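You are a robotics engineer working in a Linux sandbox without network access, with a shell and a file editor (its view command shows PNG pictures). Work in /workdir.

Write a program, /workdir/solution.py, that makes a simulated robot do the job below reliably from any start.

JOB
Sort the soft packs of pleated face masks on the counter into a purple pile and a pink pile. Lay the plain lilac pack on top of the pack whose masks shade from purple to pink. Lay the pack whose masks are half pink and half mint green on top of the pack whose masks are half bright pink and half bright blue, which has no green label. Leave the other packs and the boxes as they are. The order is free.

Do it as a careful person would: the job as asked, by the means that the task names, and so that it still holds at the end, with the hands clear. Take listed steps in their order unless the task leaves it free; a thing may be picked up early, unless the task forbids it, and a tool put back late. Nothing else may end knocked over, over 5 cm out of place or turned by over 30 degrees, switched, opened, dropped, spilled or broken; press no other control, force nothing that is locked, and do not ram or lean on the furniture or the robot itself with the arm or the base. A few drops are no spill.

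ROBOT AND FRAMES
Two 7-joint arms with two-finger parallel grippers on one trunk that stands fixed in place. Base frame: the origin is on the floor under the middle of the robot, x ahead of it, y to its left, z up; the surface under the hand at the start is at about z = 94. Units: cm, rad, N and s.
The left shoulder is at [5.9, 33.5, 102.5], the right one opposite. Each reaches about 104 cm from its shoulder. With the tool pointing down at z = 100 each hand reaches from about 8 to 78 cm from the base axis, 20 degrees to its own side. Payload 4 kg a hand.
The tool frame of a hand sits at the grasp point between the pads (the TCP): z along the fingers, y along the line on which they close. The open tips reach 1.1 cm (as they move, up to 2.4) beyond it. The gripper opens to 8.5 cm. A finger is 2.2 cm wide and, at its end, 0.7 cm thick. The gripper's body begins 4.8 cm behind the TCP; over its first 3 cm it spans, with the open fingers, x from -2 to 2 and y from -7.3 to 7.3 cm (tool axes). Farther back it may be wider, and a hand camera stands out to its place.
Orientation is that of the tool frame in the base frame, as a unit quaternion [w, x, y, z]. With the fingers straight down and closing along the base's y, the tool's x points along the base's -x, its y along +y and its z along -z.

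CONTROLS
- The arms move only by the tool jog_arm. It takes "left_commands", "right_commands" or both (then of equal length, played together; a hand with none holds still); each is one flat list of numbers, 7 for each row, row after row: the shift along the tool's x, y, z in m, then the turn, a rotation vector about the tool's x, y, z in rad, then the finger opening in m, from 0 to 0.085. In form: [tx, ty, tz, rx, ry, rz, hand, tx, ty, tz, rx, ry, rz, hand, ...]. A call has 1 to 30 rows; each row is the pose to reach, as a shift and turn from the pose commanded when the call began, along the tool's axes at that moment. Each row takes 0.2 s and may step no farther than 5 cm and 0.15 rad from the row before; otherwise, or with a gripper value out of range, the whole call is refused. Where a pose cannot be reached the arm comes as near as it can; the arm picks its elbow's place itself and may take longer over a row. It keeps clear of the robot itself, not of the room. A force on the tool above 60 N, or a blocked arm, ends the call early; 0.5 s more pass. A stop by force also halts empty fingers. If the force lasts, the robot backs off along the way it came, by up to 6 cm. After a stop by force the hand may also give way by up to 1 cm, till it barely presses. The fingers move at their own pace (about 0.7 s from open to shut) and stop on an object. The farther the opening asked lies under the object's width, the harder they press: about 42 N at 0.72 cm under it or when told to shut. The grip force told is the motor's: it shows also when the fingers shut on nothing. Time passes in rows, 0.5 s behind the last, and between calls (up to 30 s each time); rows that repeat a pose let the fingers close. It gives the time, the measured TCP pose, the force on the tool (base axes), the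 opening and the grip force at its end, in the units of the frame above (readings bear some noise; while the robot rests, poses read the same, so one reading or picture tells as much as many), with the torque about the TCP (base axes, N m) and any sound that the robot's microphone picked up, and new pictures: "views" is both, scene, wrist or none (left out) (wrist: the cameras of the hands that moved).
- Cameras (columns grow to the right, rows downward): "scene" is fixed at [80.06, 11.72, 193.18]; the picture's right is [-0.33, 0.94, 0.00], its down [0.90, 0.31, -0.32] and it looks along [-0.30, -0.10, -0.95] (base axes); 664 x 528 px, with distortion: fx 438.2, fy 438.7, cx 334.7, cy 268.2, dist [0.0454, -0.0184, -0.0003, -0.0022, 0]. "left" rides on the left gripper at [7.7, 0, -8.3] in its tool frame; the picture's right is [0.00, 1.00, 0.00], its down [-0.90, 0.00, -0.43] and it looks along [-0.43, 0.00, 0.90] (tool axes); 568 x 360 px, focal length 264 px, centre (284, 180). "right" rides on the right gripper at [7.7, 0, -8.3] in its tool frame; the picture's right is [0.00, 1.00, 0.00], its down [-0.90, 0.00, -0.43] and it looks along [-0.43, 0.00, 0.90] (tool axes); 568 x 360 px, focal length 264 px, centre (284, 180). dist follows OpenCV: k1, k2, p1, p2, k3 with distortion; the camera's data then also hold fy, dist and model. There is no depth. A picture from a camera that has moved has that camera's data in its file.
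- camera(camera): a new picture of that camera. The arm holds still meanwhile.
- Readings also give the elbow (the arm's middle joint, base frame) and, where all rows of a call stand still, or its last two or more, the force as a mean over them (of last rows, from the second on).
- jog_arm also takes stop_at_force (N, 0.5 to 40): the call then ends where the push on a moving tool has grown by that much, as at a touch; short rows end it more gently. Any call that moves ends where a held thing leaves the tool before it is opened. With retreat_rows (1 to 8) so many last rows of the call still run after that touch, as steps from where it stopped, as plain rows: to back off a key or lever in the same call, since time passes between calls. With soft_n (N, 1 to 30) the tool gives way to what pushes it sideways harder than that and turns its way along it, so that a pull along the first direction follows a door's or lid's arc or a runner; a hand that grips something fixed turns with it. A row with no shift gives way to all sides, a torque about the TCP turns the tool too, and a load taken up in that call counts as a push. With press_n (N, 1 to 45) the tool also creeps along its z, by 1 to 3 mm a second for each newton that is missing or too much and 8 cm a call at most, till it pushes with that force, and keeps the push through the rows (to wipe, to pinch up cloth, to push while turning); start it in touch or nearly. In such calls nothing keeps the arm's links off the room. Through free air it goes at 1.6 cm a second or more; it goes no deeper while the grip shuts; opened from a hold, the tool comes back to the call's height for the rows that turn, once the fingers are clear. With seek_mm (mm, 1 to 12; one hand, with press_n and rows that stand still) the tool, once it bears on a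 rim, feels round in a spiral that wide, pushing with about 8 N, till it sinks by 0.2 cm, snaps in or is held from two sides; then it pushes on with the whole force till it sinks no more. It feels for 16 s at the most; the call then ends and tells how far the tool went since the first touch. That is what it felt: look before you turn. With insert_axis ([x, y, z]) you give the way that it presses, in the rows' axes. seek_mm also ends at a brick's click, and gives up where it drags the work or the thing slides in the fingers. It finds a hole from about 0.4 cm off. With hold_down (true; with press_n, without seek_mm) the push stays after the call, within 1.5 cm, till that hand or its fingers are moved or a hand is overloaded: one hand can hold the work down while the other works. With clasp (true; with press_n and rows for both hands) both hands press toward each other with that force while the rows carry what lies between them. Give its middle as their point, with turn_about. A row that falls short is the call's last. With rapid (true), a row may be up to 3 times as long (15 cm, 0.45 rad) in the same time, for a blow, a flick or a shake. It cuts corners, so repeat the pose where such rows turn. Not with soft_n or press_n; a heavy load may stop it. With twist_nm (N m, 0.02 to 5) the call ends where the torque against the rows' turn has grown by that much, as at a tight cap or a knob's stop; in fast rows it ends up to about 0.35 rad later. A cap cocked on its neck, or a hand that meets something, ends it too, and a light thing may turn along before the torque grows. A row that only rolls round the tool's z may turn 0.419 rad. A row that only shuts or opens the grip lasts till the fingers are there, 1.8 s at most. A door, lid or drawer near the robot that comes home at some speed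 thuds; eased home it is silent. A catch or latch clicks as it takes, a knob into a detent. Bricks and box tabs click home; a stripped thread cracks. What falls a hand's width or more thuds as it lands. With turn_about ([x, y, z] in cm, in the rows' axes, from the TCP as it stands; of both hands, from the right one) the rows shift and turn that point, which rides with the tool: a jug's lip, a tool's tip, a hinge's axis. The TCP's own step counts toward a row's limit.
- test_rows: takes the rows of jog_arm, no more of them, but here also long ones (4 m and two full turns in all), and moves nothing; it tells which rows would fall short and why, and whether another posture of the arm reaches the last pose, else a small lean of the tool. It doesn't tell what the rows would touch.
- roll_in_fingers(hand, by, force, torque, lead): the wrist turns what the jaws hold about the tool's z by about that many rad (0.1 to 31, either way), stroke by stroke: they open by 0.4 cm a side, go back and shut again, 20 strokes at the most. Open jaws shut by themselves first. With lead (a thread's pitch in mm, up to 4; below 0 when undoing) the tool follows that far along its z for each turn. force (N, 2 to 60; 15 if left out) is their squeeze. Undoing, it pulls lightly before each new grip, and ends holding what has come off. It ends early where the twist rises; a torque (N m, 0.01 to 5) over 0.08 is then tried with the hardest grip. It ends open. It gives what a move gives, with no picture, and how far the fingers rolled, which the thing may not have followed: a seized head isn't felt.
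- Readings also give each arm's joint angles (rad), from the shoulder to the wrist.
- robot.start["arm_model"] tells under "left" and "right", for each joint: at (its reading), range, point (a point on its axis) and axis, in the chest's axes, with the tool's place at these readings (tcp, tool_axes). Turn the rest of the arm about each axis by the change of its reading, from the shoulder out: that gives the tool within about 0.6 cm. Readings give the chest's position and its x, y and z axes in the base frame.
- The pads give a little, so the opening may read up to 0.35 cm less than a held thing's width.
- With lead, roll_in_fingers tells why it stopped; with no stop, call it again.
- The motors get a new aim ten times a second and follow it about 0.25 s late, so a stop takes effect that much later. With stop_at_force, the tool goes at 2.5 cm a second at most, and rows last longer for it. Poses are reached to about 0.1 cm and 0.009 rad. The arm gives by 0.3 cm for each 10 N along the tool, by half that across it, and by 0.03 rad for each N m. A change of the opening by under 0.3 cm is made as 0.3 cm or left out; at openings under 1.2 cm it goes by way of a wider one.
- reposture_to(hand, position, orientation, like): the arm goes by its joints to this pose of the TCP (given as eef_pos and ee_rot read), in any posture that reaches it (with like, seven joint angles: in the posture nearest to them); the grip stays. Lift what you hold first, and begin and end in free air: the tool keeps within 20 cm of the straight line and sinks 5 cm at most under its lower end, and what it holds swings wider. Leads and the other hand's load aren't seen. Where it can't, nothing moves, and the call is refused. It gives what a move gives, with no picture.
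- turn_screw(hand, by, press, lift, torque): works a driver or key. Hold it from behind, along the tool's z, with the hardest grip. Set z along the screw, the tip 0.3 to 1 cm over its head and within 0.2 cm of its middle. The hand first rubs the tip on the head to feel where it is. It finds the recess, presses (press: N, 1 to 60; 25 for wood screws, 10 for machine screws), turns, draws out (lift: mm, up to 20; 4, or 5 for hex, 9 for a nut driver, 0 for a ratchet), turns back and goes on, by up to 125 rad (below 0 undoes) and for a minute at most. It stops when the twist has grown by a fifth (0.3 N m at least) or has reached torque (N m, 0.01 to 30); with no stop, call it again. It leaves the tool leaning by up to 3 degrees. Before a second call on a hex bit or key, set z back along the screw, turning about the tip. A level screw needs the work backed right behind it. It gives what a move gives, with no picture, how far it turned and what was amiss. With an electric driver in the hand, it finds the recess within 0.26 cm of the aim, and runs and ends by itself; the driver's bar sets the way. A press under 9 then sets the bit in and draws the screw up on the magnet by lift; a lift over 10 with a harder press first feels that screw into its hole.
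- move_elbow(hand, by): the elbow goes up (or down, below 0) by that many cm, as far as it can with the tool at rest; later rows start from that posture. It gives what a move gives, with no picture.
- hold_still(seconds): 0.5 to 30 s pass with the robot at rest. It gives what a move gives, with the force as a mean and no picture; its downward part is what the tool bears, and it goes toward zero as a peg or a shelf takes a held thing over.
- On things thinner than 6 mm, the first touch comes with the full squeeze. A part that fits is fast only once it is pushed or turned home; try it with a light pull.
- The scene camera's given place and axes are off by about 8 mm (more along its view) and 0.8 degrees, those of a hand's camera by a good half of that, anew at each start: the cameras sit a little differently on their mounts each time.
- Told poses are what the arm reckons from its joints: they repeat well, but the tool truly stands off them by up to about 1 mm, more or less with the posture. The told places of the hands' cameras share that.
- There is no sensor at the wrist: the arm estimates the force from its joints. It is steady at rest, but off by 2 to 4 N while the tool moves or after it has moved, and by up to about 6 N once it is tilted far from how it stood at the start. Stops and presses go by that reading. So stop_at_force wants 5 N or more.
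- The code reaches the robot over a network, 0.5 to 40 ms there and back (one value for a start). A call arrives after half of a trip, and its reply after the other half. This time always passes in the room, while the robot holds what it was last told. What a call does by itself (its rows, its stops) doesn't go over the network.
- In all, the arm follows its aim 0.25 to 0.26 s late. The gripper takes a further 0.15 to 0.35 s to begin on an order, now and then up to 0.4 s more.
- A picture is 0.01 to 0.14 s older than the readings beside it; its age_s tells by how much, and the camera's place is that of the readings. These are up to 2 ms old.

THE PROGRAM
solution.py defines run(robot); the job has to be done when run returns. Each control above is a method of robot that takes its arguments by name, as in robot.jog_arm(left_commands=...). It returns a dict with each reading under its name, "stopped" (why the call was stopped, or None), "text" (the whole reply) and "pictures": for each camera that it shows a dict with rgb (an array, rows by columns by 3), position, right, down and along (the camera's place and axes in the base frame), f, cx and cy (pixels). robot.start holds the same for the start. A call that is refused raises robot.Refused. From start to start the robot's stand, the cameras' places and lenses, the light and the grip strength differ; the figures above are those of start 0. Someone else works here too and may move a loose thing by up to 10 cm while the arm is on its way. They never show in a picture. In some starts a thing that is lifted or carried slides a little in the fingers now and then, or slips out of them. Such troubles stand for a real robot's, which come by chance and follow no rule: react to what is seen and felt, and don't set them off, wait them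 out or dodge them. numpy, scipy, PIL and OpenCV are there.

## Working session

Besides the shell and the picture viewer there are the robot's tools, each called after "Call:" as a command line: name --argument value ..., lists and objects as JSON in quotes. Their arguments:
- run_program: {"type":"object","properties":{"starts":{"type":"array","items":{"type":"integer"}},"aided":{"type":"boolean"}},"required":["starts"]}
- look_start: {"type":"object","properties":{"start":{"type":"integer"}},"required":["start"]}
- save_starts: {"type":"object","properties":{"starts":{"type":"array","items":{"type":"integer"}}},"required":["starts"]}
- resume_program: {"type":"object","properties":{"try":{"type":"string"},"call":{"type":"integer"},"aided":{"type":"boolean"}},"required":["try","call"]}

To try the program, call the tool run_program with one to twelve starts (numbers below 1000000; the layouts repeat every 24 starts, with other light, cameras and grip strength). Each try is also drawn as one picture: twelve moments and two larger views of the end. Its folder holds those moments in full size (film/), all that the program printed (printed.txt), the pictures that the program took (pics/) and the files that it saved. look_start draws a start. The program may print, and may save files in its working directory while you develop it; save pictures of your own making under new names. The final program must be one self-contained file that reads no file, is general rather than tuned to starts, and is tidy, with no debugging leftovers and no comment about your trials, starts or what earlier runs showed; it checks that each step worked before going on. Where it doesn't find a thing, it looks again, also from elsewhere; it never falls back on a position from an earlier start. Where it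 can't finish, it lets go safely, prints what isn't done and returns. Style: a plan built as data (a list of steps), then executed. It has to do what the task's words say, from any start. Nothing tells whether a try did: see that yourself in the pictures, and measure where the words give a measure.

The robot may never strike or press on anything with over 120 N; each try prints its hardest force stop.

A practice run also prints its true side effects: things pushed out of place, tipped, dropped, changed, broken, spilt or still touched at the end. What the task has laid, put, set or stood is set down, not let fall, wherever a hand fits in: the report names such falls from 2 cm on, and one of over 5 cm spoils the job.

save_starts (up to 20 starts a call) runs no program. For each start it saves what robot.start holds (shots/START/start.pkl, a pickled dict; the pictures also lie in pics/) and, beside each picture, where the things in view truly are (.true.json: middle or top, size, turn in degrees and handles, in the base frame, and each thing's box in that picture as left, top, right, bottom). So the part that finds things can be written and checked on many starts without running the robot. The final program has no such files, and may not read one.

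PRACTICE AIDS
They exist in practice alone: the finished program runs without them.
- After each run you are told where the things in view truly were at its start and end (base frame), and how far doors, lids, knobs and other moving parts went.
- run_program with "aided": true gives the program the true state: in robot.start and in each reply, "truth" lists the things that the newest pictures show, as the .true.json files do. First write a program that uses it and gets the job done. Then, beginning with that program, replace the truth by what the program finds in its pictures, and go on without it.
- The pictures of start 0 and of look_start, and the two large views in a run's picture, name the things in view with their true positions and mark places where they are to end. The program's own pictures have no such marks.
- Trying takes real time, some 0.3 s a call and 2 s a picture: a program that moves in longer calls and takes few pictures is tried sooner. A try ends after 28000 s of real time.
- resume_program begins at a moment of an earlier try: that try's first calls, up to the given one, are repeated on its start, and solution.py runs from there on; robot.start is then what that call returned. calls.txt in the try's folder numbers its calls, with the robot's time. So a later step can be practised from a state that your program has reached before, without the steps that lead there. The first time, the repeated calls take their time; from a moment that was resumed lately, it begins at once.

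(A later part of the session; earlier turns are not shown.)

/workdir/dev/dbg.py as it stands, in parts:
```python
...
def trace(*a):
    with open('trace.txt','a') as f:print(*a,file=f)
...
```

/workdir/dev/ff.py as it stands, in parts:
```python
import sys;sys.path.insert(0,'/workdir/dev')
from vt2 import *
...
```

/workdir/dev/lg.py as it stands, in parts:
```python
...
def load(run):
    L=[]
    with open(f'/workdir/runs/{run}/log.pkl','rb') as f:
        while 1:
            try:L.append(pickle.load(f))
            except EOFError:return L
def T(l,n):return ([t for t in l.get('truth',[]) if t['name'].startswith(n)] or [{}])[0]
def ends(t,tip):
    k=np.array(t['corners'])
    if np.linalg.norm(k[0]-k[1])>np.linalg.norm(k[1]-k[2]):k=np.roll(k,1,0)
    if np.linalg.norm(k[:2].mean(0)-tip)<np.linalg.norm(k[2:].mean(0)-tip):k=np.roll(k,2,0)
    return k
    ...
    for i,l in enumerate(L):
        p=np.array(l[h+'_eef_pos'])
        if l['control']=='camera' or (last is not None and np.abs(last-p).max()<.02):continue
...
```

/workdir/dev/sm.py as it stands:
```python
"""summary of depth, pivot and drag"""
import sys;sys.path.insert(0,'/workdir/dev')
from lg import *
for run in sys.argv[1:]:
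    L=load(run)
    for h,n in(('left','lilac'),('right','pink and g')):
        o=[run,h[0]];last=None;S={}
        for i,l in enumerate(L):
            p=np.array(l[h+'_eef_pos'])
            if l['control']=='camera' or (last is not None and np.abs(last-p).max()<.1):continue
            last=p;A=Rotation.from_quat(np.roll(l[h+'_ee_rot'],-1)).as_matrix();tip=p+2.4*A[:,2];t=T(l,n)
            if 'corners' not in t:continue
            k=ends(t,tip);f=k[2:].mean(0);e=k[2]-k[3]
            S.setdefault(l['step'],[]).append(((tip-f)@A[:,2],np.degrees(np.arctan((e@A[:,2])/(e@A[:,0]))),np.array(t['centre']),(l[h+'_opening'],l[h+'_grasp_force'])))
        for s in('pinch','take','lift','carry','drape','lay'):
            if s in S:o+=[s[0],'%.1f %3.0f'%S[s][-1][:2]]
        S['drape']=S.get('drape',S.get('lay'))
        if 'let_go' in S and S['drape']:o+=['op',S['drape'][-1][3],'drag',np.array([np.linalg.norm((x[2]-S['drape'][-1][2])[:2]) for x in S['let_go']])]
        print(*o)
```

Call:
run_program --starts '[28,29,30,31,32,33,34,35]' --aided true

```text
start 28: the program ran to its end; ended at 124 s after 62 calls; force stops 0; side effects: none; picture: runs/029_start28/film.png
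truly, at the start (base frame, cm): lilac mask pack middle [40.0, 22.0, 101.3], turned -90.0 degrees; purple and pink mask pack middle [71.6, -4.8, 96.2], turned 23.0 degrees; pink and green mask pack middle [40.1, -6.0, 100.5], turned -90.0 degrees; pink and blue mask pack middle [78.2, 21.3, 96.0], turned 101.0 degrees; soap box middle [45.5, 22.0, 99.1], turned -90.0 degrees; soap box middle [38.5, 22.0, 95.7], turned -90.0 degrees; soap box middle [45.5, 22.0, 95.7], turned -90.0 degrees; pink sweets box middle [38.5, -6.0, 96.7], turned 0.0 degrees; berry chew bar middle [43.0, -6.0, 95.2], turned 1.0 degrees; berry chew bar middle [40.5, -6.0, 95.2], turned 0.0 degrees; berry chew bar middle [38.0, -6.0, 95.2], turned -1.0 degrees; kitchen scale tare button middle [45.9, 42.5, 95.9], slid to -0.0 (shut 0.0, open 0.2); kitchen scale middle [54.5, 48.0, 94.9], turned -90.0 degrees; green-label mask pack middle [72.0, 2.9, 95.5], turned 6.0 degrees; green-label mask pack middle [74.4, 32.8, 95.2], turned 95.0 degrees; kids mask pack middle [83.2, -6.2, 96.4], turned 128.0 degrees
truly, at the end (base frame, cm): lilac mask pack middle [70.0, -4.2, 97.8]; purple and pink mask pack middle [71.4, -4.9, 96.1], turned 24.0 degrees; pink and green mask pack middle [77.8, 22.4, 96.9]; pink and blue mask pack middle [78.0, 21.6, 95.9], turned 101.0 degrees; kitchen scale tare button middle [45.9, 42.5, 95.9], slid to -0.0 (shut 0.0, open 0.2); kitchen scale middle [54.5, 48.0, 94.9], turned -90.0 degrees; soap box middle [45.5, 22.0, 99.1], turned -90.0 degrees; soap box middle [38.5, 22.0, 99.1], turned -90.0 degrees; soap box middle [45.5, 22.0, 95.7], turned -90.0 degrees; soap box middle [38.5, 22.0, 95.7], turned -90.0 degrees
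truly, parts that move: kitchen scale tare button slides from 0 (shut) to 2 (open) mm: -0 at the start, -0 to -0 on the way, -0 at the end
Done: the lilac pack on the purple and pink pack.
Done: the pink and green pack on the pink and blue pack.

start 29: the program ran to its end; ended at 117 s after 62 calls; force stops 0; side effects: none; picture: runs/029_start29/film.png
truly, at the start (base frame, cm): lilac mask pack middle [35.0, 17.0, 101.3], turned -90.0 degrees; purple and pink mask pack middle [66.6, -9.8, 96.2], turned 23.0 degrees; pink and green mask pack middle [35.1, -11.0, 100.5], turned -90.0 degrees; pink and blue mask pack middle [73.2, 16.3, 96.0], turned 101.0 degrees; soap box middle [40.5, 17.0, 99.1], turned -90.0 degrees; pink sweets box middle [33.5, -11.0, 96.7], turned 0.0 degrees; soap box middle [40.5, 17.0, 95.7], turned -90.0 degrees; soap box middle [33.5, 17.0, 95.7], turned -90.0 degrees; kitchen scale tare button middle [40.9, 37.5, 95.9], slid to -0.0 (shut 0.0, open 0.2); green-label mask pack middle [67.0, -2.1, 95.5], turned 6.0 degrees; kitchen scale middle [49.5, 43.0, 94.9], turned -90.0 degrees; green-label mask pack middle [69.4, 27.8, 95.2], turned 95.0 degrees; kids mask pack middle [78.2, -11.2, 96.4], turned 128.0 degrees; white mask pack middle [80.8, 1.5, 95.3], turned -167.0 degrees
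truly, at the end (base frame, cm): lilac mask pack middle [65.2, -10.1, 97.9]; purple and pink mask pack middle [66.4, -9.9, 96.1], turned 23.0 degrees; pink and green mask pack middle [72.8, 16.5, 96.9]; pink and blue mask pack middle [73.0, 16.6, 95.9], turned 100.0 degrees; kitchen scale tare button middle [40.9, 37.5, 95.9], slid to -0.0 (shut 0.0, open 0.2); kitchen scale middle [49.5, 43.0, 94.9], turned -90.0 degrees; soap box middle [40.5, 17.0, 99.1], turned -90.0 degrees; soap box middle [33.5, 17.0, 99.1], turned -90.0 degrees; soap box middle [40.5, 17.0, 95.7], turned -90.0 degrees; soap box middle [33.5, 17.0, 95.7], turned -90.0 degrees
truly, parts that move: kitchen scale tare button slides from 0 (shut) to 2 (open) mm: -0 at the start, -0 to -0 on the way, -0 at the end
Done: the lilac pack on the purple and pink pack.
Done: the pink and green pack on the pink and blue pack.

start 30: the program ran to its end; ended at 133 s after 68 calls; force stops 0; side effects: none; picture: runs/029_start30/film.png
truly, at the start (base frame, cm): lilac mask pack middle [45.0, 17.0, 101.3], turned -90.0 degrees; purple and pink mask pack middle [76.6, -9.8, 96.2], turned 23.0 degrees; pink and green mask pack middle [45.1, -11.0, 100.5], turned -90.0 degrees; pink and blue mask pack middle [83.2, 16.3, 96.0], turned 101.0 degrees; pink sweets box middle [43.5, -11.0, 96.7], turned 0.0 degrees; berry chew bar middle [45.5, -11.0, 95.2], turned 0.0 degrees; berry chew bar middle [48.0, -11.0, 95.2], turned 1.0 degrees; soap box middle [50.5, 17.0, 99.1], turned -90.0 degrees; soap box middle [50.5, 17.0, 95.7], turned -90.0 degrees; kitchen scale tare button middle [50.9, 37.5, 95.9], slid to -0.0 (shut 0.0, open 0.2); kitchen scale middle [59.5, 43.0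, 94.9], turned -90.0 degrees; green-label mask pack middle [77.0, -2.0, 95.5], turned 6.0 degrees
truly, at the end (base frame, cm): lilac mask pack middle [76.0, -10.3, 97.6]; purple and pink mask pack middle [76.3, -9.9, 96.1], turned 24.0 degrees; pink and green mask pack middle [83.5, 16.6, 97.0]; pink and blue mask pack middle [82.9, 16.7, 95.9], turned 101.0 degrees; kitchen scale tare button middle [50.9, 37.5, 95.9], slid to -0.0 (shut 0.0, open 0.2); kitchen scale middle [59.5, 43.0, 94.9], turned -90.0 degrees; soap box middle [43.5, 17.0, 99.1], turned -90.0 degrees; soap box middle [50.5, 17.0, 99.1], turned -90.0 degrees; soap box middle [43.5, 17.0, 95.7], turned -90.0 degrees; soap box middle [50.5, 17.0, 95.7], turned -90.0 degrees; pink sweets box middle [43.5, -11.0, 96.7], turned 0.0 degrees
truly, parts that move: kitchen scale tare button slides from 0 (shut) to 2 (open) mm: -0 at the start, -0 to -0 on the way, -0 at the end
take failed: the pink and green pack is out of this grip's reach
Done: the lilac pack on the purple and pink pack.
Done: the pink and green pack on the pink and blue pack.

start 31: the program ran to its end; ended at 113 s after 60 calls; force stops 0; side effects: none; picture: runs/029_start31/film.png
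truly, at the start (base frame, cm): lilac mask pack middle [40.0, 17.0, 101.3], turned -90.0 degrees; purple and pink mask pack middle [71.6, -9.8, 96.2], turned 23.0 degrees; pink and green mask pack middle [40.1, -11.0, 100.5], turned -90.0 degrees; pink and blue mask pack middle [78.2, 16.3, 96.0], turned 101.0 degrees; soap box middle [38.5, 17.0, 99.1], turned -90.0 degrees; soap box middle [45.5, 17.0, 99.1], turned -90.0 degrees; pink sweets box middle [38.5, -11.0, 96.7], turned 0.0 degrees; soap box middle [38.5, 17.0, 95.7], turned -90.0 degrees; berry chew bar middle [40.5, -11.0, 95.2], turned 0.0 degrees; berry chew bar middle [43.0, -11.0, 95.2], turned 1.0 degrees; soap box middle [45.5, 17.0, 95.7], turned -90.0 degrees; kitchen scale tare button middle [45.9, 37.5, 95.9], slid to -0.0 (shut 0.0, open 0.2); kitchen scale middle [54.5, 43.0, 94.9], turned -90.0 degrees
truly, at the end (base frame, cm): lilac mask pack middle [70.4, -10.5, 97.4]; purple and pink mask pack middle [71.4, -9.9, 96.1], turned 23.0 degrees; pink and green mask pack middle [77.8, 16.4, 97.0]; pink and blue mask pack middle [78.0, 16.5, 95.9], turned 100.0 degrees; kitchen scale tare button middle [45.9, 37.5, 95.9], slid to -0.0 (shut 0.0, open 0.2); kitchen scale middle [54.5, 43.0, 94.9], turned -90.0 degrees; soap box middle [45.5, 17.0, 99.1], turned -90.0 degrees; soap box middle [38.5, 17.0, 99.1], turned -90.0 degrees; soap box middle [45.5, 17.0, 95.7], turned -90.0 degrees; soap box middle [38.5, 17.0, 95.7], turned -90.0 degrees
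truly, parts that move: kitchen scale tare button slides from 0 (shut) to 2 (open) mm: -0 at the start, -0 to -0 on the way, -0 at the end
Done: the lilac pack on the purple and pink pack.
Done: the pink and green pack on the pink and blue pack.

start 32: the program ran to its end; ended at 116 s after 61 calls; force stops 0; side effects: none; picture: runs/029_start32/film.png
truly, at the start (base frame, cm): lilac mask pack middle [40.0, 22.0, 101.3], turned -90.0 degrees; purple and pink mask pack middle [71.6, -4.8, 96.2], turned 23.0 degrees; pink and green mask pack middle [40.1, -6.0, 100.5], turned -90.0 degrees; pink and blue mask pack middle [78.2, 21.3, 96.0], turned 101.0 degrees; berry chew bar middle [43.0, -6.0, 95.2], turned 1.0 degrees; pink sweets box middle [38.5, -6.0, 96.7], turned 0.0 degrees; berry chew bar middle [40.5, -6.0, 95.2], turned 0.0 degrees; berry chew bar middle [38.0, -6.0, 95.2], turned -1.0 degrees; soap box middle [45.5, 22.0, 99.1], turned -90.0 degrees; soap box middle [38.5, 22.0, 95.7], turned -90.0 degrees; soap box middle [45.5, 22.0, 95.7], turned -90.0 degrees; kitchen scale tare button middle [45.9, 42.5, 95.9], slid to -0.0 (shut 0.0, open 0.2); green-label mask pack middle [72.0, 2.9, 95.5], turned 6.0 degrees; kitchen scale middle [54.5, 48.0, 94.9], turned -90.0 degrees; kids mask pack middle [83.2, -6.2, 96.4], turned 128.0 degrees; green-label mask pack middle [74.4, 32.8, 95.2], turned 95.0 degrees
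truly, at the end (base frame, cm): lilac mask pack middle [68.5, -6.3, 96.4]; purple and pink mask pack middle [71.0, -4.8, 95.9], turned 24.0 degrees; pink and green mask pack middle [79.1, 21.3, 96.3]; pink and blue mask pack middle [77.8, 21.4, 95.3]; kitchen scale tare button middle [45.9, 42.5, 95.9], slid to -0.0 (shut 0.0, open 0.2); kitchen scale middle [54.5, 48.0, 94.9], turned -90.0 degrees; soap box middle [45.5, 22.0, 99.1], turned -90.0 degrees; soap box middle [38.5, 22.0, 99.1], turned -90.0 degrees; soap box middle [45.5, 22.0, 95.7], turned -90.0 degrees; soap box middle [38.5, 22.0, 95.7], turned -90.0 degrees
truly, parts that move: kitchen scale tare button slides from 0 (shut) to 2 (open) mm: -0 at the start, -0 to -0 on the way, -0 at the end
Done: the lilac pack on the purple and pink pack.
Done: the pink and green pack on the pink and blue pack.

start 33: the program ran to its end; ended at 119 s after 62 calls; force stops 0; side effects: none; picture: runs/029_start33/film.png
truly, at the start (base frame, cm): lilac mask pack middle [35.0, 17.0, 101.3], turned -90.0 degrees; purple and pink mask pack middle [66.6, -9.8, 96.2], turned 23.0 degrees; pink and green mask pack middle [35.1, -11.0, 100.5], turned -90.0 degrees; pink and blue mask pack middle [73.2, 16.3, 96.0], turned 101.0 degrees; soap box middle [40.5, 17.0, 99.1], turned -90.0 degrees; soap box middle [40.5, 17.0, 95.7], turned -90.0 degrees; pink sweets box middle [33.5, -11.0, 96.7], turned 0.0 degrees; kitchen scale tare button middle [40.9, 37.5, 95.9], slid to -0.0 (shut 0.0, open 0.2); kitchen scale middle [49.5, 43.0, 94.9], turned -90.0 degrees; green-label mask pack middle [67.0, -2.0, 95.5], turned 6.0 degrees; green-label mask pack middle [69.4, 27.8, 95.2], turned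 95.0 degrees; kids mask pack middle [78.2, -11.2, 96.4], turned 128.0 degrees
truly, at the end (base frame, cm): lilac mask pack middle [66.5, -10.4, 97.3]; purple and pink mask pack middle [66.3, -9.9, 96.1], turned 24.0 degrees; pink and green mask pack middle [72.5, 17.3, 96.9]; pink and blue mask pack middle [73.0, 16.6, 95.9], turned 101.0 degrees; kitchen scale tare button middle [40.9, 37.5, 95.9], slid to -0.0 (shut 0.0, open 0.2); kitchen scale middle [49.5, 43.0, 94.9], turned -90.0 degrees; soap box middle [40.5, 17.0, 99.1], turned -90.0 degrees; soap box middle [33.5, 17.0, 99.1], turned -90.0 degrees; soap box middle [40.5, 17.0, 95.7], turned -90.0 degrees; soap box middle [33.5, 17.0, 95.7], turned -90.0 degrees
truly, parts that move: kitchen scale tare button slides from 0 (shut) to 2 (open) mm: -0 at the start, -0 to -0 on the way, -0 at the end
Done: the lilac pack on the purple and pink pack.
Done: the pink and green pack on the pink and blue pack.

start 34: the program ran to its end; ended at 184 s after 82 calls; force stops 0; side effects: none; picture: runs/029_start34/film.png
truly, at the start (base frame, cm): lilac mask pack middle [45.0, 17.0, 101.3], turned -90.0 degrees; purple and pink mask pack middle [76.6, -9.8, 96.2], turned 23.0 degrees; pink and green mask pack middle [45.1, -11.0, 100.5], turned -90.0 degrees; pink and blue mask pack middle [83.2, 16.3, 96.0], turned 101.0 degrees; pink sweets box middle [43.5, -11.0, 96.7], turned 0.0 degrees; berry chew bar middle [43.0, -11.0, 95.2], turned -1.0 degrees; berry chew bar middle [45.5, -11.0, 95.2], turned 0.0 degrees; kitchen scale tare button middle [50.9, 37.5, 95.9], slid to -0.0 (shut 0.0, open 0.2); soap box middle [43.5, 17.0, 99.1], turned -90.0 degrees; soap box middle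 [43.5, 17.0, 95.7], turned -90.0 degrees; soap box middle [50.5, 17.0, 99.1], turned -90.0 degrees; kitchen scale middle [59.5, 43.0, 94.9], turned -90.0 degrees; soap box middle [50.5, 17.0, 95.7], turned -90.0 degrees
truly, at the end (base frame, cm): lilac mask pack middle [70.7, -9.7, 96.0]; purple and pink mask pack middle [73.3, -10.8, 94.9]; pink and green mask pack middle [83.3, 16.9, 96.9]; pink and blue mask pack middle [81.8, 16.2, 95.9], turned 94.0 degrees; kitchen scale tare button middle [50.9, 37.5, 95.9], slid to -0.0 (shut 0.0, open 0.2); kitchen scale middle [59.5, 43.0, 94.9], turned -90.0 degrees; soap box middle [43.5, 17.0, 99.1], turned -90.0 degrees; soap box middle [50.5, 17.0, 99.1], turned -90.0 degrees; soap box middle [43.5, 17.0, 95.7], turned -90.0 degrees; soap box middle [50.5, 17.0, 95.7], turned -90.0 degrees; pink sweets box middle [43.5, -11.0, 96.7], turned 0.0 degrees
truly, parts that move: kitchen scale tare button slides from 0 (shut) to 2 (open) mm: -0 at the start, -0 to -0 on the way, -0 at the end
inspect failed: the lilac pack does not lie squarely on its pile
take failed: the fingers caught no fold of the lilac pack
!! 50 125.3 ['left hand out of reach, approached as far as the arm can: row 5 (row 5: joint 4 at its end (1 is at the shoulder); short by 1.0 cm']
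survey failed: the left arm fell short of its aim
!! 51 126.6 ['left hand out of reach, approached as far as the arm can: row 1 (row 1: joint 4 at its end (1 is at the shoulder); short by 1.0 cm']
survey failed: the left arm fell short of its aim
!! 52 127.6 ['left hand out of reach, approached as far as the arm can: row 1 (row 1: joint 4 at its end (1 is at the shoulder); short by 2.0 cm']
survey failed: the left arm fell short of its aim
!! 53 128.7 ['left hand out of reach, approached as far as the arm can: row 1 (row 1: joint 4 at its end (1 is at the shoulder); short by 1.2 cm']
NOT done: the lilac pack on the purple and pink pack.
Done: the pink and green pack on the pink and blue pack.

start 35: the program ran to its end; ended at 111 s after 58 calls; force stops 0; side effects: masks lilac was dropped, not set down; lilac mask pack was let fall 12 cm into its place; picture: runs/029_start35/film.png
truly, at the start (base frame, cm): lilac mask pack middle [40.0, 17.0, 101.3], turned -90.0 degrees; purple and pink mask pack middle [71.6, -9.8, 96.2], turned 23.0 degrees; pink and green mask pack middle [40.1, -11.0, 100.5], turned -90.0 degrees; pink and blue mask pack middle [78.2, 16.3, 96.0], turned 101.0 degrees; soap box middle [38.5, 17.0, 99.1], turned -90.0 degrees; soap box middle [45.5, 17.0, 99.1], turned -90.0 degrees; soap box middle [38.5, 17.0, 95.7], turned -90.0 degrees; soap box middle [45.5, 17.0, 95.7], turned -90.0 degrees; pink sweets box middle [38.5, -11.0, 96.7], turned 0.0 degrees; berry chew bar middle [38.0, -11.0, 95.2], turned -1.0 degrees; berry chew bar middle [40.5, -11.0, 95.2], turned 0.0 degrees; kitchen scale tare button middle [45.9, 37.5, 95.9], slid to -0.0 (shut 0.0, open 0.2); berry chew bar middle [43.0, -11.0, 95.2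], turned 1.0 degrees; kitchen scale middle [54.5, 43.0, 94.9], turned -90.0 degrees; green-label mask pack middle [74.4, 27.8, 95.2], turned 95.0 degrees; green-label mask pack middle [72.0, -2.1, 95.5], turned 6.0 degrees
truly, at the end (base frame, cm): lilac mask pack middle [79.0, -2.4, 97.3]; purple and pink mask pack middle [70.7, -9.9, 96.0], turned 27.0 degrees; pink and green mask pack middle [77.7, 16.6, 96.9]; pink and blue mask pack middle [78.1, 16.5, 95.9], turned 100.0 degrees; kitchen scale tare button middle [45.9, 37.5, 95.9], slid to -0.0 (shut 0.0, open 0.2); kitchen scale middle [54.5, 43.0, 94.9], turned -90.0 degrees; soap box middle [45.5, 17.0, 99.1], turned -90.0 degrees; soap box middle [38.5, 17.0, 99.1], turned -90.0 degrees; soap box middle [45.5, 17.0, 95.7], turned -90.0 degrees; soap box middle [38.5, 17.0, 95.7], turned -90.0 degrees; pink sweets box middle [38.5, -11.0, 96.7], turned 0.0 degrees
truly, parts that move: kitchen scale tare button slides from 0 (shut) to 2 (open) mm: -0 at the start, -0 to -0 on the way, -0 at the end
carry failed: the lilac pack slipped out of the fingers
choose_grip failed: no hand can carry the lilac pack to its pile
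choose_grip failed: no hand can carry the lilac pack to its pile
choose_grip failed: no hand can carry the lilac pack to its pile
choose_grip failed: no hand can carry the lilac pack to its pile
NOT done: the lilac pack on the purple and pink pack.
Done: the pink and green pack on the pink and blue pack.
```

```bash
cd /workdir && python3 dev/sm.py $(cd runs; ls -d 029*); grep GRIP runs/029*/trace.txt; cut -c1-170 runs/029_start35/trace.txt | sed -n 8,32p; cut -c1-170 runs/029_start34/trace.txt | sed -n 8,50p
```

```text
029_start28 l t 2.9  22 l 3.2  21 c 3.2  20 l 3.1  19 op (0.19, 2.6) drag [0.7 1.1 1.1]
029_start28 r t 3.9   8 l 4.0   6 c 3.9   6 l 3.8   7 op (0.16, 16.3) drag [0.5 0.3 0.3]
029_start29 l t 2.9 -10 l 3.0 -13 c 3.0 -12 l 2.9 -11 op (0.47, 1.1) drag [0.5 0.3 0.6]
029_start29 r t 3.5  -2 l 3.8  -2 c 3.8  -1 l 3.6  -3 op (0.16, 13.4) drag [0.4 0.2 0.2]
029_start30 l t 3.1 -12 l 3.2 -11 c -1.1  84 l 3.1  -6 op (0.25, 1.8) drag [0.5 0.3 0.3]
029_start30 r t 3.4  -1 l 3.7  -1 c 3.6  -1 l 3.5  -0 op (0.12, 11.6) drag [0.5 0.3 0.3]
029_start31 l t 3.0 -12 l 3.1 -14 c -1.9  79 l 3.0  -9 op (0.44, 0.9) drag [0.5 0.1 0.1]
029_start31 r t 3.3  -1 l 3.6  -1 c 3.6  -1 l 3.3   0 op (0.35, 1.3) drag [0.4 0.1 0.1]
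029_start32 l t 3.2 -21 l 3.5 -26 c 3.5 -26 l 3.4 -26 op (0.11, 27.0) drag [0.4 0.4 0.4]
029_start32 r t 3.3   8 l 3.6   7 c 3.6   8 l 3.4  10 op (0.35, 1.3) drag [0.7 0.6 0.5]
029_start33 l t 2.8  -1 l 3.0  -3 c 3.0   2 l 2.8   2 op (0.31, 0.9) drag [0.6 0.4 0.4]
029_start33 r t 3.4  -0 l 3.6  -0 c 3.6   0 l 3.4   1 op (0.17, 16.2) drag [0.6 0.4 0.4]
029_start34 l t -3.7  51 l 3.4 -10 c -1.3  78 l 3.5 -34 op (0.16, 5.3) drag [0.5 0.5 0.6]
029_start34 r t 3.0  11 l 3.3   8 c 3.3   7 l 3.0   9 op (0.2, 1.4) drag [1.  0.9 0.9]
029_start35 l t 2.7 -11 l 3.3 -16 c 3.1 -16
029_start35 r t 3.4  -1 l 3.6  -1 c 3.6  -2 l 3.4  -0 op (0.44, 1.5) drag [0.4 0.1 0.1]
runs/029_start28/trace.txt:GRIP left EdgeGrip [35 20  0]
runs/029_start28/trace.txt:GRIP right EdgeGrip [40 10  0]
runs/029_start29/trace.txt:GRIP left EdgeGrip [ 35  10 180]
runs/029_start29/trace.txt:GRIP right EdgeGrip [35  0  0]
runs/029_start30/trace.txt:GRIP left EdgeGrip [ 35  10 180]
runs/029_start30/trace.txt:GRIP right EdgeGrip [40  0  0]
runs/029_start30/trace.txt:GRIP right EdgeGrip [35  0  0]
runs/029_start31/trace.txt:GRIP left EdgeGrip [ 35  10 180]
runs/029_start31/trace.txt:GRIP right EdgeGrip [40  0  0]
runs/029_start32/trace.txt:GRIP left EdgeGrip [ 40  20 180]
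runs/029_start32/trace.txt:GRIP right EdgeGrip [35 10  0]
runs/029_start33/trace.txt:GRIP left EdgeGrip [ 45   0 180]
runs/029_start33/trace.txt:GRIP right EdgeGrip [35  0  0]
runs/029_start34/trace.txt:GRIP left EdgeGrip [ 35  10 180]
runs/029_start34/trace.txt:GRIP left TopGrip [55 20]
runs/029_start34/trace.txt:GRIP right EdgeGrip [50 10  0]
runs/029_start35/trace.txt:GRIP left EdgeGrip [ 35  10 180]
runs/029_start35/trace.txt:GRIP right EdgeGrip [35  0  0]
   fit 8 lilac [ 39.5  16.7 102.3   0.2] [-0.01 -0.01 -0.14  9.    0.9   0.73] foot [ 27.    16.65 103.1 ]
9 take jog_ 22.5 left [ 30.6  20.3 111.2] op 6.48 F [-0.3, 0.5, 0.8] 
   fit 11 lilac [ 39.4  16.5 102.3   0.9] [-0.01 -0.01 -0.14  9.    0.73  0.74] foot [ 26.94  16.32 103.1 ]
12 take jog_ 24.7 left [ 26.1  16.  104. ] op 6.48 F [-0.3, 1.3, 0.8] 
   fit 13 lilac [ 39.6  17.3 101.1   1.9] [-0.01  0.04 -0.14  9.    0.66  0.59] foot [ 27.18  16.9  101.9 ]
14 take jog_ 26.0 left [ 30.3  16.7 102.6] op 6.48 F [0.2, 0.5, 1.0] 
15 take jog_ 29.5 left [ 28.4  16.5 103.6] op 0.16 F [0.2, 1.7, 0.1] 
16 lift jog_ 34.6 left [ 46.1  17.  127.3] op 0.16 F [-0.2, 1.3, -0.6] 
   fit 17 lilac [77.8 19.2 97.3 19.4] [-0.01 -0.04  0.14  9.    0.25] foot [66.03 15.02 96.91]
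18 carry jog_ 39.0 left [ 72.8 -13.7 117.7] op 0.16 F [2.1, 1.2, 2.0] 
   fit 19 lilac [ 95.7   4.2 100.7  73.9] [-0.03 -0.36  0.1   9.    0.44] foot [ 92.25  -7.77 100.6 ]
   fit 20 lilac [102.   10.3  96.   74.3] [-0.01 -0.48  0.5   9.    0.45] foot [98.72 -1.44 94.14]
21 survey jog_ 41.8 left [ 72.7 -13.7 117.8] op 8.48 F [2.2, 1.0, 1.9] 
22 survey repo 50.3 left [ 42.8  45.9 128.8] op 8.48 F [1.4, 2.2, 2.0] 
   fit 24 lilac [80.3  2.  98.  64.3] [-0.18 -0.01  0.21  9.    0.61  0.57] foot [74.91 -9.24 99.33]
   fit 24 purple and pink [ 71.3  -9.9  96.4 114.5] [ 0.13 -0.18 -0.72  9.    0.69  0.66] foot [ 76.13 -20.62  97.77]
   fit 26 lilac [80.3  2.  98.  64. ] [-0.18 -0.02  0.22  9.    0.62  0.57] foot [74.85 -9.16 99.34]
   fit 26 purple and pink [ 71.3  -9.9  96.3 114.5] [ 0.13 -0.18 -0.73  9.    0.7   0.66] foot [ 76.15 -20.58  97.74]
   fit 28 lilac [80.3  1.8 97.8 65.6] [-0.16 -0.02  0.18  9.    0.59  0.59] foot [75.17 -9.53 99.07]
   fit 28 purple and pink [ 71.3  -9.9  96.4 114.5] [ 0.13 -0.19 -0.72  9.    0.7   0.67] foot [ 76.16 -20.58  97.73]
   fit 30 lilac [80.4  2.  97.9 64.2] [-0.18 -0.02  0.14  9.    0.62  0.56] foot [74.95 -9.25 99.46]
   fit 30 purple and pink [ 71.3  -9.9  96.4 114.5] [ 0.13 -0.19 -0.72  9.    0.7   0.67] foot [ 76.15 -20.59  97.73]
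   fit 32 pink and green [ 40.1 -11.  100.3   1. ] [-0.   -0.01 -0.21  9.    0.74  0.57] foot [ 27.71 -11.18 101.19]
   fit 32 pink and blue [  77.9   16.4   96.6 -169.1] [-0.09  0.04 -0.08  9.    0.82  0.62] foot [90.21 18.79 98.09]
33 choose_grip repo 72.6 right [ 26.9 -11.2 119.4] op 8.52 F [-0.5, 1.7, -0.9] 
   fit 8 lilac [ 44.9  17.1 101.7  -0.2] [ 0.02  0.03 -0.13  9.    0.9   0.66] foot [ 32.42  17.17 102.03]
9 take jog_ 28.6 left [ 36.   20.9 110.1] op 6.48 F [2.2, -1.4, -0.2] 
   fit 11 lilac [ 44.8  17.  101.7   0.3] [ 0.02  0.03 -0.13  9.    0.75  0.67] foot [ 32.33  16.93 102.03]
12 take jog_ 30.8 left [ 31.5  16.6 102.9] op 6.48 F [2.1, -1.0, -0.9] 
   fit 13 lilac [ 44.6  17.5 101.4   1. ] [ 0.02  0.02 -0.13  9.    0.68  0.64] foot [ 32.12  17.25 101.75]
14 take jog_ 32.1 left [ 35.2  16.9 102.6] op 6.48 F [1.4, -2.5, -1.8] 
15 take jog_ 35.7 left [ 33.4  16.9 103.4] op 0.2 F [1.0, -0.9, -0.6] 
16 lift jog_ 40.8 left [ 51.   17.1 127.3] op 0.16 F [2.8, -0.5, -2.4] 
   fit 17 lilac [90.2 31.5 88.3 16.2] [ 0.02  0.08 -0.04  9.    0.37] foot [78.2  27.97 88.27]
18 carry jog_ 45.8 left [ 77.7 -13.4 119. ] op 0.16 F [4.0, -0.9, -2.3] 
   fit 19 lilac [84.1 22.1 94.8 26. ] [-0.17  0.03  0.39  9.    0.31] foot [73.02 16.75 95.17]
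   fit 21 purple and pink [ 76.4  -9.8  96.4 113.7] [ 0.07 -0.2  -0.24  9.    0.13  0.66] foot [ 81.43 -21.15  96.55]
22 lay jog_ 51.8 left [ 71.6   0.2 100.3] op 0.2 F [2.6, -0.7, -1.0] 
   fit 24 lilac [ 75.3 -10.5  98.  -77.7] [0.1  0.15 0.01 9.   0.53 0.59] foot [72.63  1.7  96.63]
25 lay jog_ 58.0 left [ 77.7 -13.7 119. ] op 0.2 F [3.6, -1.2, -1.5] 
26 lay jog_ 63.7 left [ 72.8   0.8 100.5] op 0.2 F [1.9, -1.4, -0.8] 
   fit 28 lilac [ 75.6 -10.1  98.  -81.4] [ 0.09  0.13 -0.54  9.    0.54  0.59] foot [73.8   1.9  99.18]
29 lay jog_ 69.1 left [ 78.8 -12.8 119.3] op 0.16 F [2.1, -1.7, -2.5] 
30 lay jog_ 75.4 left [ 73.5   1.1 100.8] op 0.16 F [3.6, -0.8, -1.1] 
   fit 32 lilac [ 73.3 -10.1  97.3 -95.3] [-0.03  0.11  0.06  9.    0.38  0.56] foot [74.5   2.36 97.36]
33 let_go jog_ 78.6 left [ 73.8   0.6 103.1] op 4.08 F [2.5, -0.9, -1.3] 
34 let_go jog_ 79.5 left [ 71.2   7.1 102.2] op 4.08 F [2.0, -0.7, -0.8] 
35 let_go jog_ 82.4 left [ 70.9   7.3 118.3] op 4.08 F [2.5, -1.6, -0.6] 
36 inspect jog_ 83.9 left [ 70.9   7.3 118.3] op 8.52 F [2.4, -0.4, -1.5] 
37 inspect repo 94.8 left [ 42.8  45.9 128.9] op 8.52 F [2.2, -1.2, -2.2] 
   fit 39 lilac [ 72.2  -9.2  97.6 -95.3] [0.01 0.22 0.03 9.   0.74 0.59] foot [73.33  3.27 97.42]
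   fit 39 purple and pink [ 76.4  -9.7  96.  113.5] [ 0.02 -0.23 -0.13  9.    0.15  0.37] foot [ 81.34 -21.16  96.35]
   fit 41 lilac [ 72.2  -9.2  97.6 -94.8] [-0.    0.22  0.07  9.    0.73  0.59] foot [73.23  3.22 97.34]
   fit 41 purple and pink [ 76.4  -9.7  95.9 113.6] [ 0.01 -0.24 -0.11  9.    0.14  0.38] foot [ 81.35 -21.16  96.3 ]
42 choose_grip repo 103.3 left [ 72.1  -6.  117.5] op 8.52 F [1.1, 0.1, -0.8] 
GRIP left TopGrip [55 20]
   fit 44 lilac [ 72.5 -10.3  96.9 -93.4] [-0.03  0.25 -0.49  9.    0.61  0.69] foot [73.26  1.81 99.37]
45 take jog_ 106.7 left [ 72.5  -7.3 100.1] op 6.92 F [1.4, -1.2, -0.1] 
46 take jog_ 110.6 left [72.4 -7.3 96.9] op 6.96 F [1.5, -0.8, 3.0] 
47 take jog_ 119.5 left [72.3 -6.8 96.8] op 0.0 F [0.9, -0.9, 4.3] 
48 take jog_ 122.1 left [72.4 -7.3 97.5] op 7.04 F [1.2, -0.1, -1.0] 
49 survey jog_ 123.4 left [ 71.5  -4.6 101.7] op 7.04 F [2.4, -0.6, -0.8] 
50 survey jog_ 125.3 left [ 71.5  -4.5 113.4] op 8.04 F [1.2, -0.9, -0.4] left hand out of reach, approached as far as the arm can: row 5 (row 5: joint 4 at its end (1 is
51 survey jog_ 126.6 left [ 71.3  -4.4 114.2] op 8.52 F [1.6, -0.5, -0.8] left hand out of reach, approached as far as the arm can: row 1 (row 1: joint 4 at its end (1 is
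52 survey jog_ 127.6 left [ 71.1  -4.4 115. ] op 8.52 F [1.1, -1.7, -0.4] left hand out of reach, approached as far as the arm can: row 1 (row 1: joint 4 at its end (1 is
53 survey jog_ 128.7 left [ 70.9  -4.3 115.9] op 8.52 F [1.9, -1.0, 0.1] left hand out of reach, approached as far as the arm can: row 1 (row 1: joint 4 at its end (1 is 
54 survey repo 134.1 left [ 42.8  45.9 128.9] op 8.52 F [2.1, -0.8, -1.0] 
   fit 56 pink and green [ 45.1 -10.9  99.8   0.4] [ 0.   -0.02 -0.32  9.    0.76  0.59] foot [ 32.73 -11.02 101.13]
```

View /workdir/runs/029_start35/film.png

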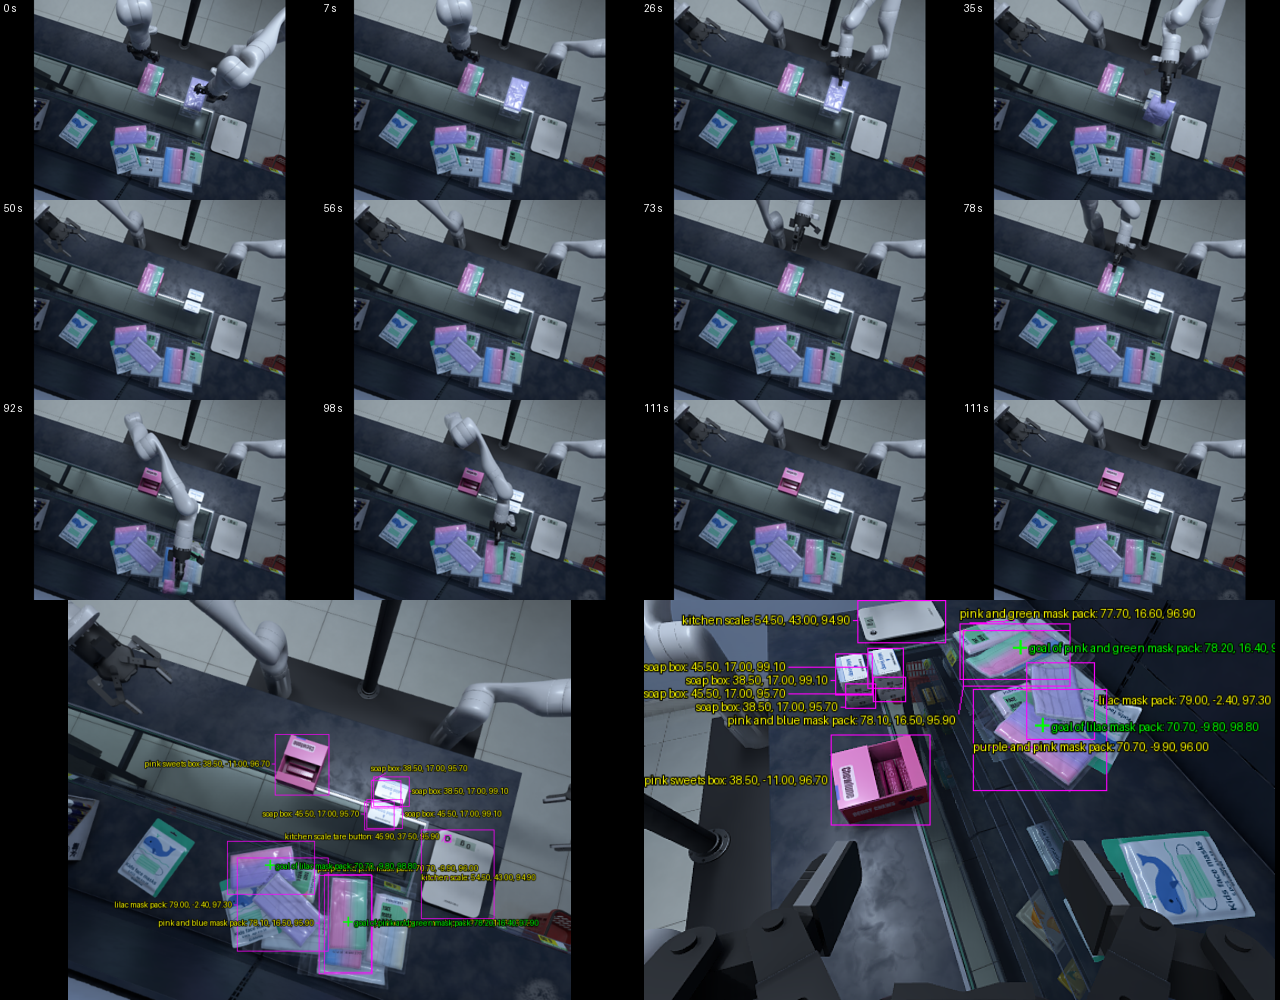

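```bash
cd /workdir && cat > dev/ly.py <<'E'
"""true error of each lay, and the pivot in the fingers"""
import sys;sys.path.insert(0,'/workdir/dev')
from lg import *
import glob,os
def wrap(d,p=360):return (d+p/2)%p-p/2
runs=[os.path.basename(r) for a in sys.argv[1:] for r in sorted(glob.glob('/workdir/runs/'+a+'*'))]
for h,n,b,byaw in(('left','lilac','purple',113),('right','pink and g','pink and b',191)):
  for run in runs:
    L=load(run);o=[run,h[0]];B=None
    g=[x for x in open(f'/workdir/runs/{run}/trace.txt') if x.startswith('GRIP '+h)];o.append(''.join(x[x.index('['):].strip() for x in g))
    def st(l):
        p=np.array(l[h+'_eef_pos']);A=Rotation.from_quat(np.roll(l[h+'_ee_rot'],-1)).as_matrix();tip=p+2.4*A[:,2];t=T(l,n)
        if 'corners' not in t:return None
        k=ends(t,tip);f=k[2:].mean(0);e=k[2]-k[3];d=k[:2].mean(0)-f;c=k.mean(0)
        return (tip-f)@A[:,2],np.degrees(np.arctan((e@A[:,2])/(e@A[:,0]))),wrap(np.degrees(np.arctan2(d[1],d[0]))-byaw,180),np.array(t['centre']),np.linalg.norm(tip-f)
    for i,l in enumerate(L):
        if T(l,b):B=np.array(T(l,b)['centre'])
        if l['control']=='camera' or i==0 or np.abs(np.array(l[h+'_eef_pos'])-L[i-1][h+'_eef_pos']).max()<.1:continue
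        s=st(l)
        if s is None or B is None:continue
        u=np.array([np.cos(np.radians(byaw+180)),np.sin(np.radians(byaw+180))]);e=(s[3]-B)[:2];e='%.1f %.1f %.0f'%(e@u,u[0]*e[1]-u[1]*e[0],s[2])
        if l['step']=='lift':o+=['| d %.1f p %.0f'%s[:2]]
        if l['step']=='lay' and l[h+'_eef_pos'][2]<106:o+=['| lay d %.1f p %.0f'%s[:2],'e',e]
        if l['step']=='let_go' and L[min(i+1,len(L)-1)]['step']!='let_go':o+=['| END',e]
    print(*o)
E
python3 dev/ly.py 028 029; grep -n -A14 "def laying\|def drap" dev/p4_old.py | head -60
```

```text
028_start28 l [ 35  20 180] | d 3.3 p -25 | lay d 2.8 p -30 e 0.4 -1.9 -15 | lay d 2.8 p -23 e -0.8 1.3 1 | END 0.6 1.5 -3
029_start28 l [35 20  0] | d 3.2 p 21 | lay d 3.1 p 19 e -0.4 -0.1 -4 | END -1.1 -1.0 -5
029_start29 l [ 35  10 180] | d 3.0 p -13 | lay d 2.9 p -11 e -0.4 -0.8 -4 | END -0.2 -1.2 -7
029_start30 l [ 35  10 180] | d 3.2 p -11 | lay d 3.1 p -6 e -0.2 -0.2 1 | END 0.1 -0.3 1
029_start31 l [ 35  10 180] | d 3.1 p -14 | lay d 3.0 p -9 e -0.2 -1.3 -1 | END -0.1 -1.3 -2
029_start32 l [ 40  20 180] | d 3.5 p -26 | lay d 3.4 p -26 e 0.3 -2.5 -7 | END 0.5 -2.8 -7
029_start33 l [ 45   0 180] | d 3.0 p -3 | lay d 2.8 p 2 e 0.1 0.1 -2 | END 0.5 -0.0 -3
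029_start34 l [ 35  10 180][55 20] | d 3.4 p -10 | lay d 3.6 p -14 e -0.9 -1.3 -6 | lay d 3.5 p -19 e -1.2 -0.7 -11 | lay d 3.5 p -34 e -2.0 -2.6 -27 | END -1.9 -3.2 -27
029_start35 l [ 35  10 180] | d 3.3 p -16
028_start28 r [40 10  0][40 10  0][40 10  0][45  0] | d 6.6 p 55
029_start28 r [40 10  0] | d 4.0 p 6 | lay d 3.8 p 7 e -0.2 0.6 4 | END 0.1 0.8 5
029_start29 r [35  0  0] | d 3.8 p -2 | lay d 3.6 p -3 e -0.2 -0.2 1 | END -0.3 0.1 1
029_start30 r [40  0  0][35  0  0] | d 3.7 p -1 | lay d 3.5 p -0 e 0.3 -0.1 4 | END 0.7 -0.2 5
029_start31 r [40  0  0] | d 3.6 p -1 | lay d 3.3 p 0 e -0.3 -0.0 2 | END -0.2 -0.2 3
029_start32 r [35 10  0] | d 3.6 p 7 | lay d 3.4 p 10 e 0.5 -0.4 3 | END 1.2 -0.2 4
029_start33 r [35  0  0] | d 3.6 p -0 | lay d 3.4 p 1 e -0.7 0.7 4 | END -0.3 0.7 5
029_start34 r [50 10  0] | d 3.3 p 8 | lay d 3.0 p 9 e 0.7 0.5 -4 | END 1.6 0.4 -2
029_start35 r [35  0  0] | d 3.6 p -1 | lay d 3.4 p -0 e -0.5 0.2 3 | END -0.5 0.2 4
76:    def drape(self, place):
77-        """Sets the far end of the hanging pack down and swings the held end down about it."""
78-        spot, far = place.at(GRIP_DEPTH - PACK_HALF), place.at(PACK_HALF)
79-        rise = (far[2] - spot[2]) / DRAPE[1][1]
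80-        return [self.pose(spot + forward * heading(place.yaw) + up * (1 + rise) * UP, place.yaw, pitch)
81-                for forward, up, pitch in DRAPE]
82-
83-    def leave(self, place):
84-        """Opens, tilts the lower finger till the pack slides off it, draws back and goes up."""
85-        spot = place.at(GRIP_DEPTH - PACK_HALF)
86-        return [self.pose(spot + forward * heading(place.yaw) + up * UP, place.yaw, pitch, opening)
87-                for forward, up, pitch, opening in LEAVE]
88-
89-
90-def facing(pack, yaw):
--
181:def drape(rig, pile):
182-    for pose in pile.grip.drape(pile.place)[1:]:
183-        pile.arm.follow([pose], step=1.2)
184-    take_views(rig)
185-
186-
187-def let_go(rig, pile):
188-    opened, tilted, out, above = pile.grip.leave(pile.place)
189-    pile.arm.follow([opened] * 4, step=1.5)
190-    pile.arm.follow([tilted], step=1.0, turn=0.07)
191-    pile.arm.follow([out], step=4.8)
192-    take_views(rig)
193-    pile.arm.follow([above], step=1.5)
194-    take_views(rig)
195-
```

```bash
cd /workdir && cat > dev/op.py <<'E'
import sys;sys.path.insert(0,'/workdir/dev')
from lg import *
import glob,os
runs=[os.path.basename(r) for a in sys.argv[1:] for r in sorted(glob.glob('/workdir/runs/'+a+'*'))]
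for h in('left','right'):
  for run in runs:
    L=load(run);print(run,h[0],*['%s %.2f/%.0f'%(l['step'][:2],l[h+'_opening'],l[h+'_grasp_force']) for l in L if l[h+'_opening']<1 and l['control']!='camera'][:9])
E
python3 dev/op.py 029; ls runs | tail -50 | tr '\n' ' '; cat dev/fake.py; head -c 300 dev/am.py
```

```text
029_start28 l ta 0.19/3 li 0.19/3 ca 0.19/2 la 0.19/3
029_start29 l ta 0.51/1 li 0.47/2 ca 0.47/0 la 0.47/1
029_start30 l ta 0.25/2 li 0.25/2 ca 0.25/2 la 0.25/2
029_start31 l ta 0.48/2 li 0.44/0 ca 0.44/1 la 0.44/1
029_start32 l ta 0.16/26 li 0.16/27 ca 0.16/27 la 0.11/27
029_start33 l ta 0.31/0 li 0.41/1 ca 0.36/1 la 0.31/1
029_start34 l ta 0.20/5 li 0.16/5 ca 0.16/5 la 0.20/6 la 0.20/6 la 0.20/5 la 0.16/5 la 0.16/5 ta 0.00/0
029_start35 l ta 0.16/30 li 0.16/30 ca 0.16/30
029_start28 r ta 0.19/16 li 0.16/16 ca 0.16/17 la 0.16/16
029_start29 r ta 0.59/2 li 0.16/14 ca 0.16/14 la 0.16/13
029_start30 r ta 0.15/12 li 0.12/12 ca 0.12/11 la 0.12/12
029_start31 r ta 0.44/2 li 0.40/1 ca 0.40/2 la 0.35/1
029_start32 r ta 0.43/2 li 0.41/2 ca 0.41/1 la 0.35/1
029_start33 r ta 0.17/17 li 0.12/16 ca 0.12/16 la 0.17/16
029_start34 r ta 0.32/3 li 0.24/2 ca 0.24/2 la 0.20/1
029_start35 r ta 0.48/2 li 0.44/2 ca 0.44/1 la 0.44/2
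011_start9 012_start8 013_start9 014_start9 015_start10 016_start10 017_start10 018_start10 019_start10 019_start11 019_start8 019_start9 020_start10 020_start11 020_start8 021_start10 021_start8 022_start12 022_start13 022_start14 022_start15 023_start12 023_start14 023_start16 023_start17 023_start18 023_start19 024_start12 024_start17 024_start18 025_start17 025_start20 025_start21 025_start22 025_start23 025_start36 026_start24 026_start25 026_start26 026_start27 027_start27 028_start28 029_start28 029_start29 029_start30 029_start31 029_start32 029_start33 029_start34 029_start35 """Offline robot: kinematics only."""
import sys,os,time;sys.path.insert(0,'/workdir/dev')
from cam import load
import json
exec(open('/workdir/solution.py').read())
os.makedirs('/tmp/fk',exist_ok=True);os.chdir('/tmp/fk');os.system('rm -f log.pkl trace.txt')
class Fake:
    class Refused(Exception):pass
    def __init__(s,n):
        s.start=load(n);s.start['truth']=json.load(open(f'/workdir/shots/{n}/pics/000_scene.true.json'))['things'];s.L=dict(s.start);s.L['text']=''
        s.k={a.name:a.joints for a in Rig(s).arms}
    def set(s,h,q,p,A):
        x,y,z,w=Rotation.from_matrix(A).as_quat();s.L.update({h+'_joint angles':list(q),h+'_eef_pos':list(p),h+'_ee_rot':[w,x,y,z]});return s.L
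    def camera(s,camera):return s.L
    def reposture_to(s,hand,position,orientation,like):
        return s.set(hand,like,position,Rotation.from_quat(np.roll(orientation,-1)).as_matrix())
    def jog_arm(s,**a):
        h='left' if 'left_commands' in a else 'right';R=np.reshape(a[h+'_commands'],(-1,7));assert len(R)<=30
        p0=np.array(s.L[h+'_eef_pos']);A0=Rotation.from_quat(np.roll(s.L[h+'_ee_rot'],-1)).as_matrix();q=np.array([s.L[h+'_joint angles']])
        for r in R:
            p=p0+A0@r[:3]*100;A=A0@Rotation.from_rotvec(r[3:6]).as_matrix();q,m=s.k[h].solve(q,p[None],A[None],4)
            if m[0]>.5:print('miss',STEP,m)
        s.L[h+'_opening']=max(r[6]*100,.15);s.L['time']+=.2*len(R)+.5
        return s.set(h,q[0],p,A)
for n in map(int,sys.argv[1:]):
    t=time.time();LAST.clear();f=Fake(n);run(f);print(n,'cpu',round(time.time()-t,1),'t',f.L['time'])

ARM_MODEL = {'left': {'at': [-0.28885, 0.21886, -0.80791, 1.42175, 0.159, 1.56539, 2.63231], 'range': [[-3.05433, 3.05433], [-2.19911, 2.19911], [-3.05433, 3.05433], [0.03491, 2.53073], [-3.05433, 3.05433], [-2.04204, 2.04204], [-3.05433, 3.05433]], 'point': [[6.0, 33.0, -12.84], [5.85, 33.52, 0.0]
```

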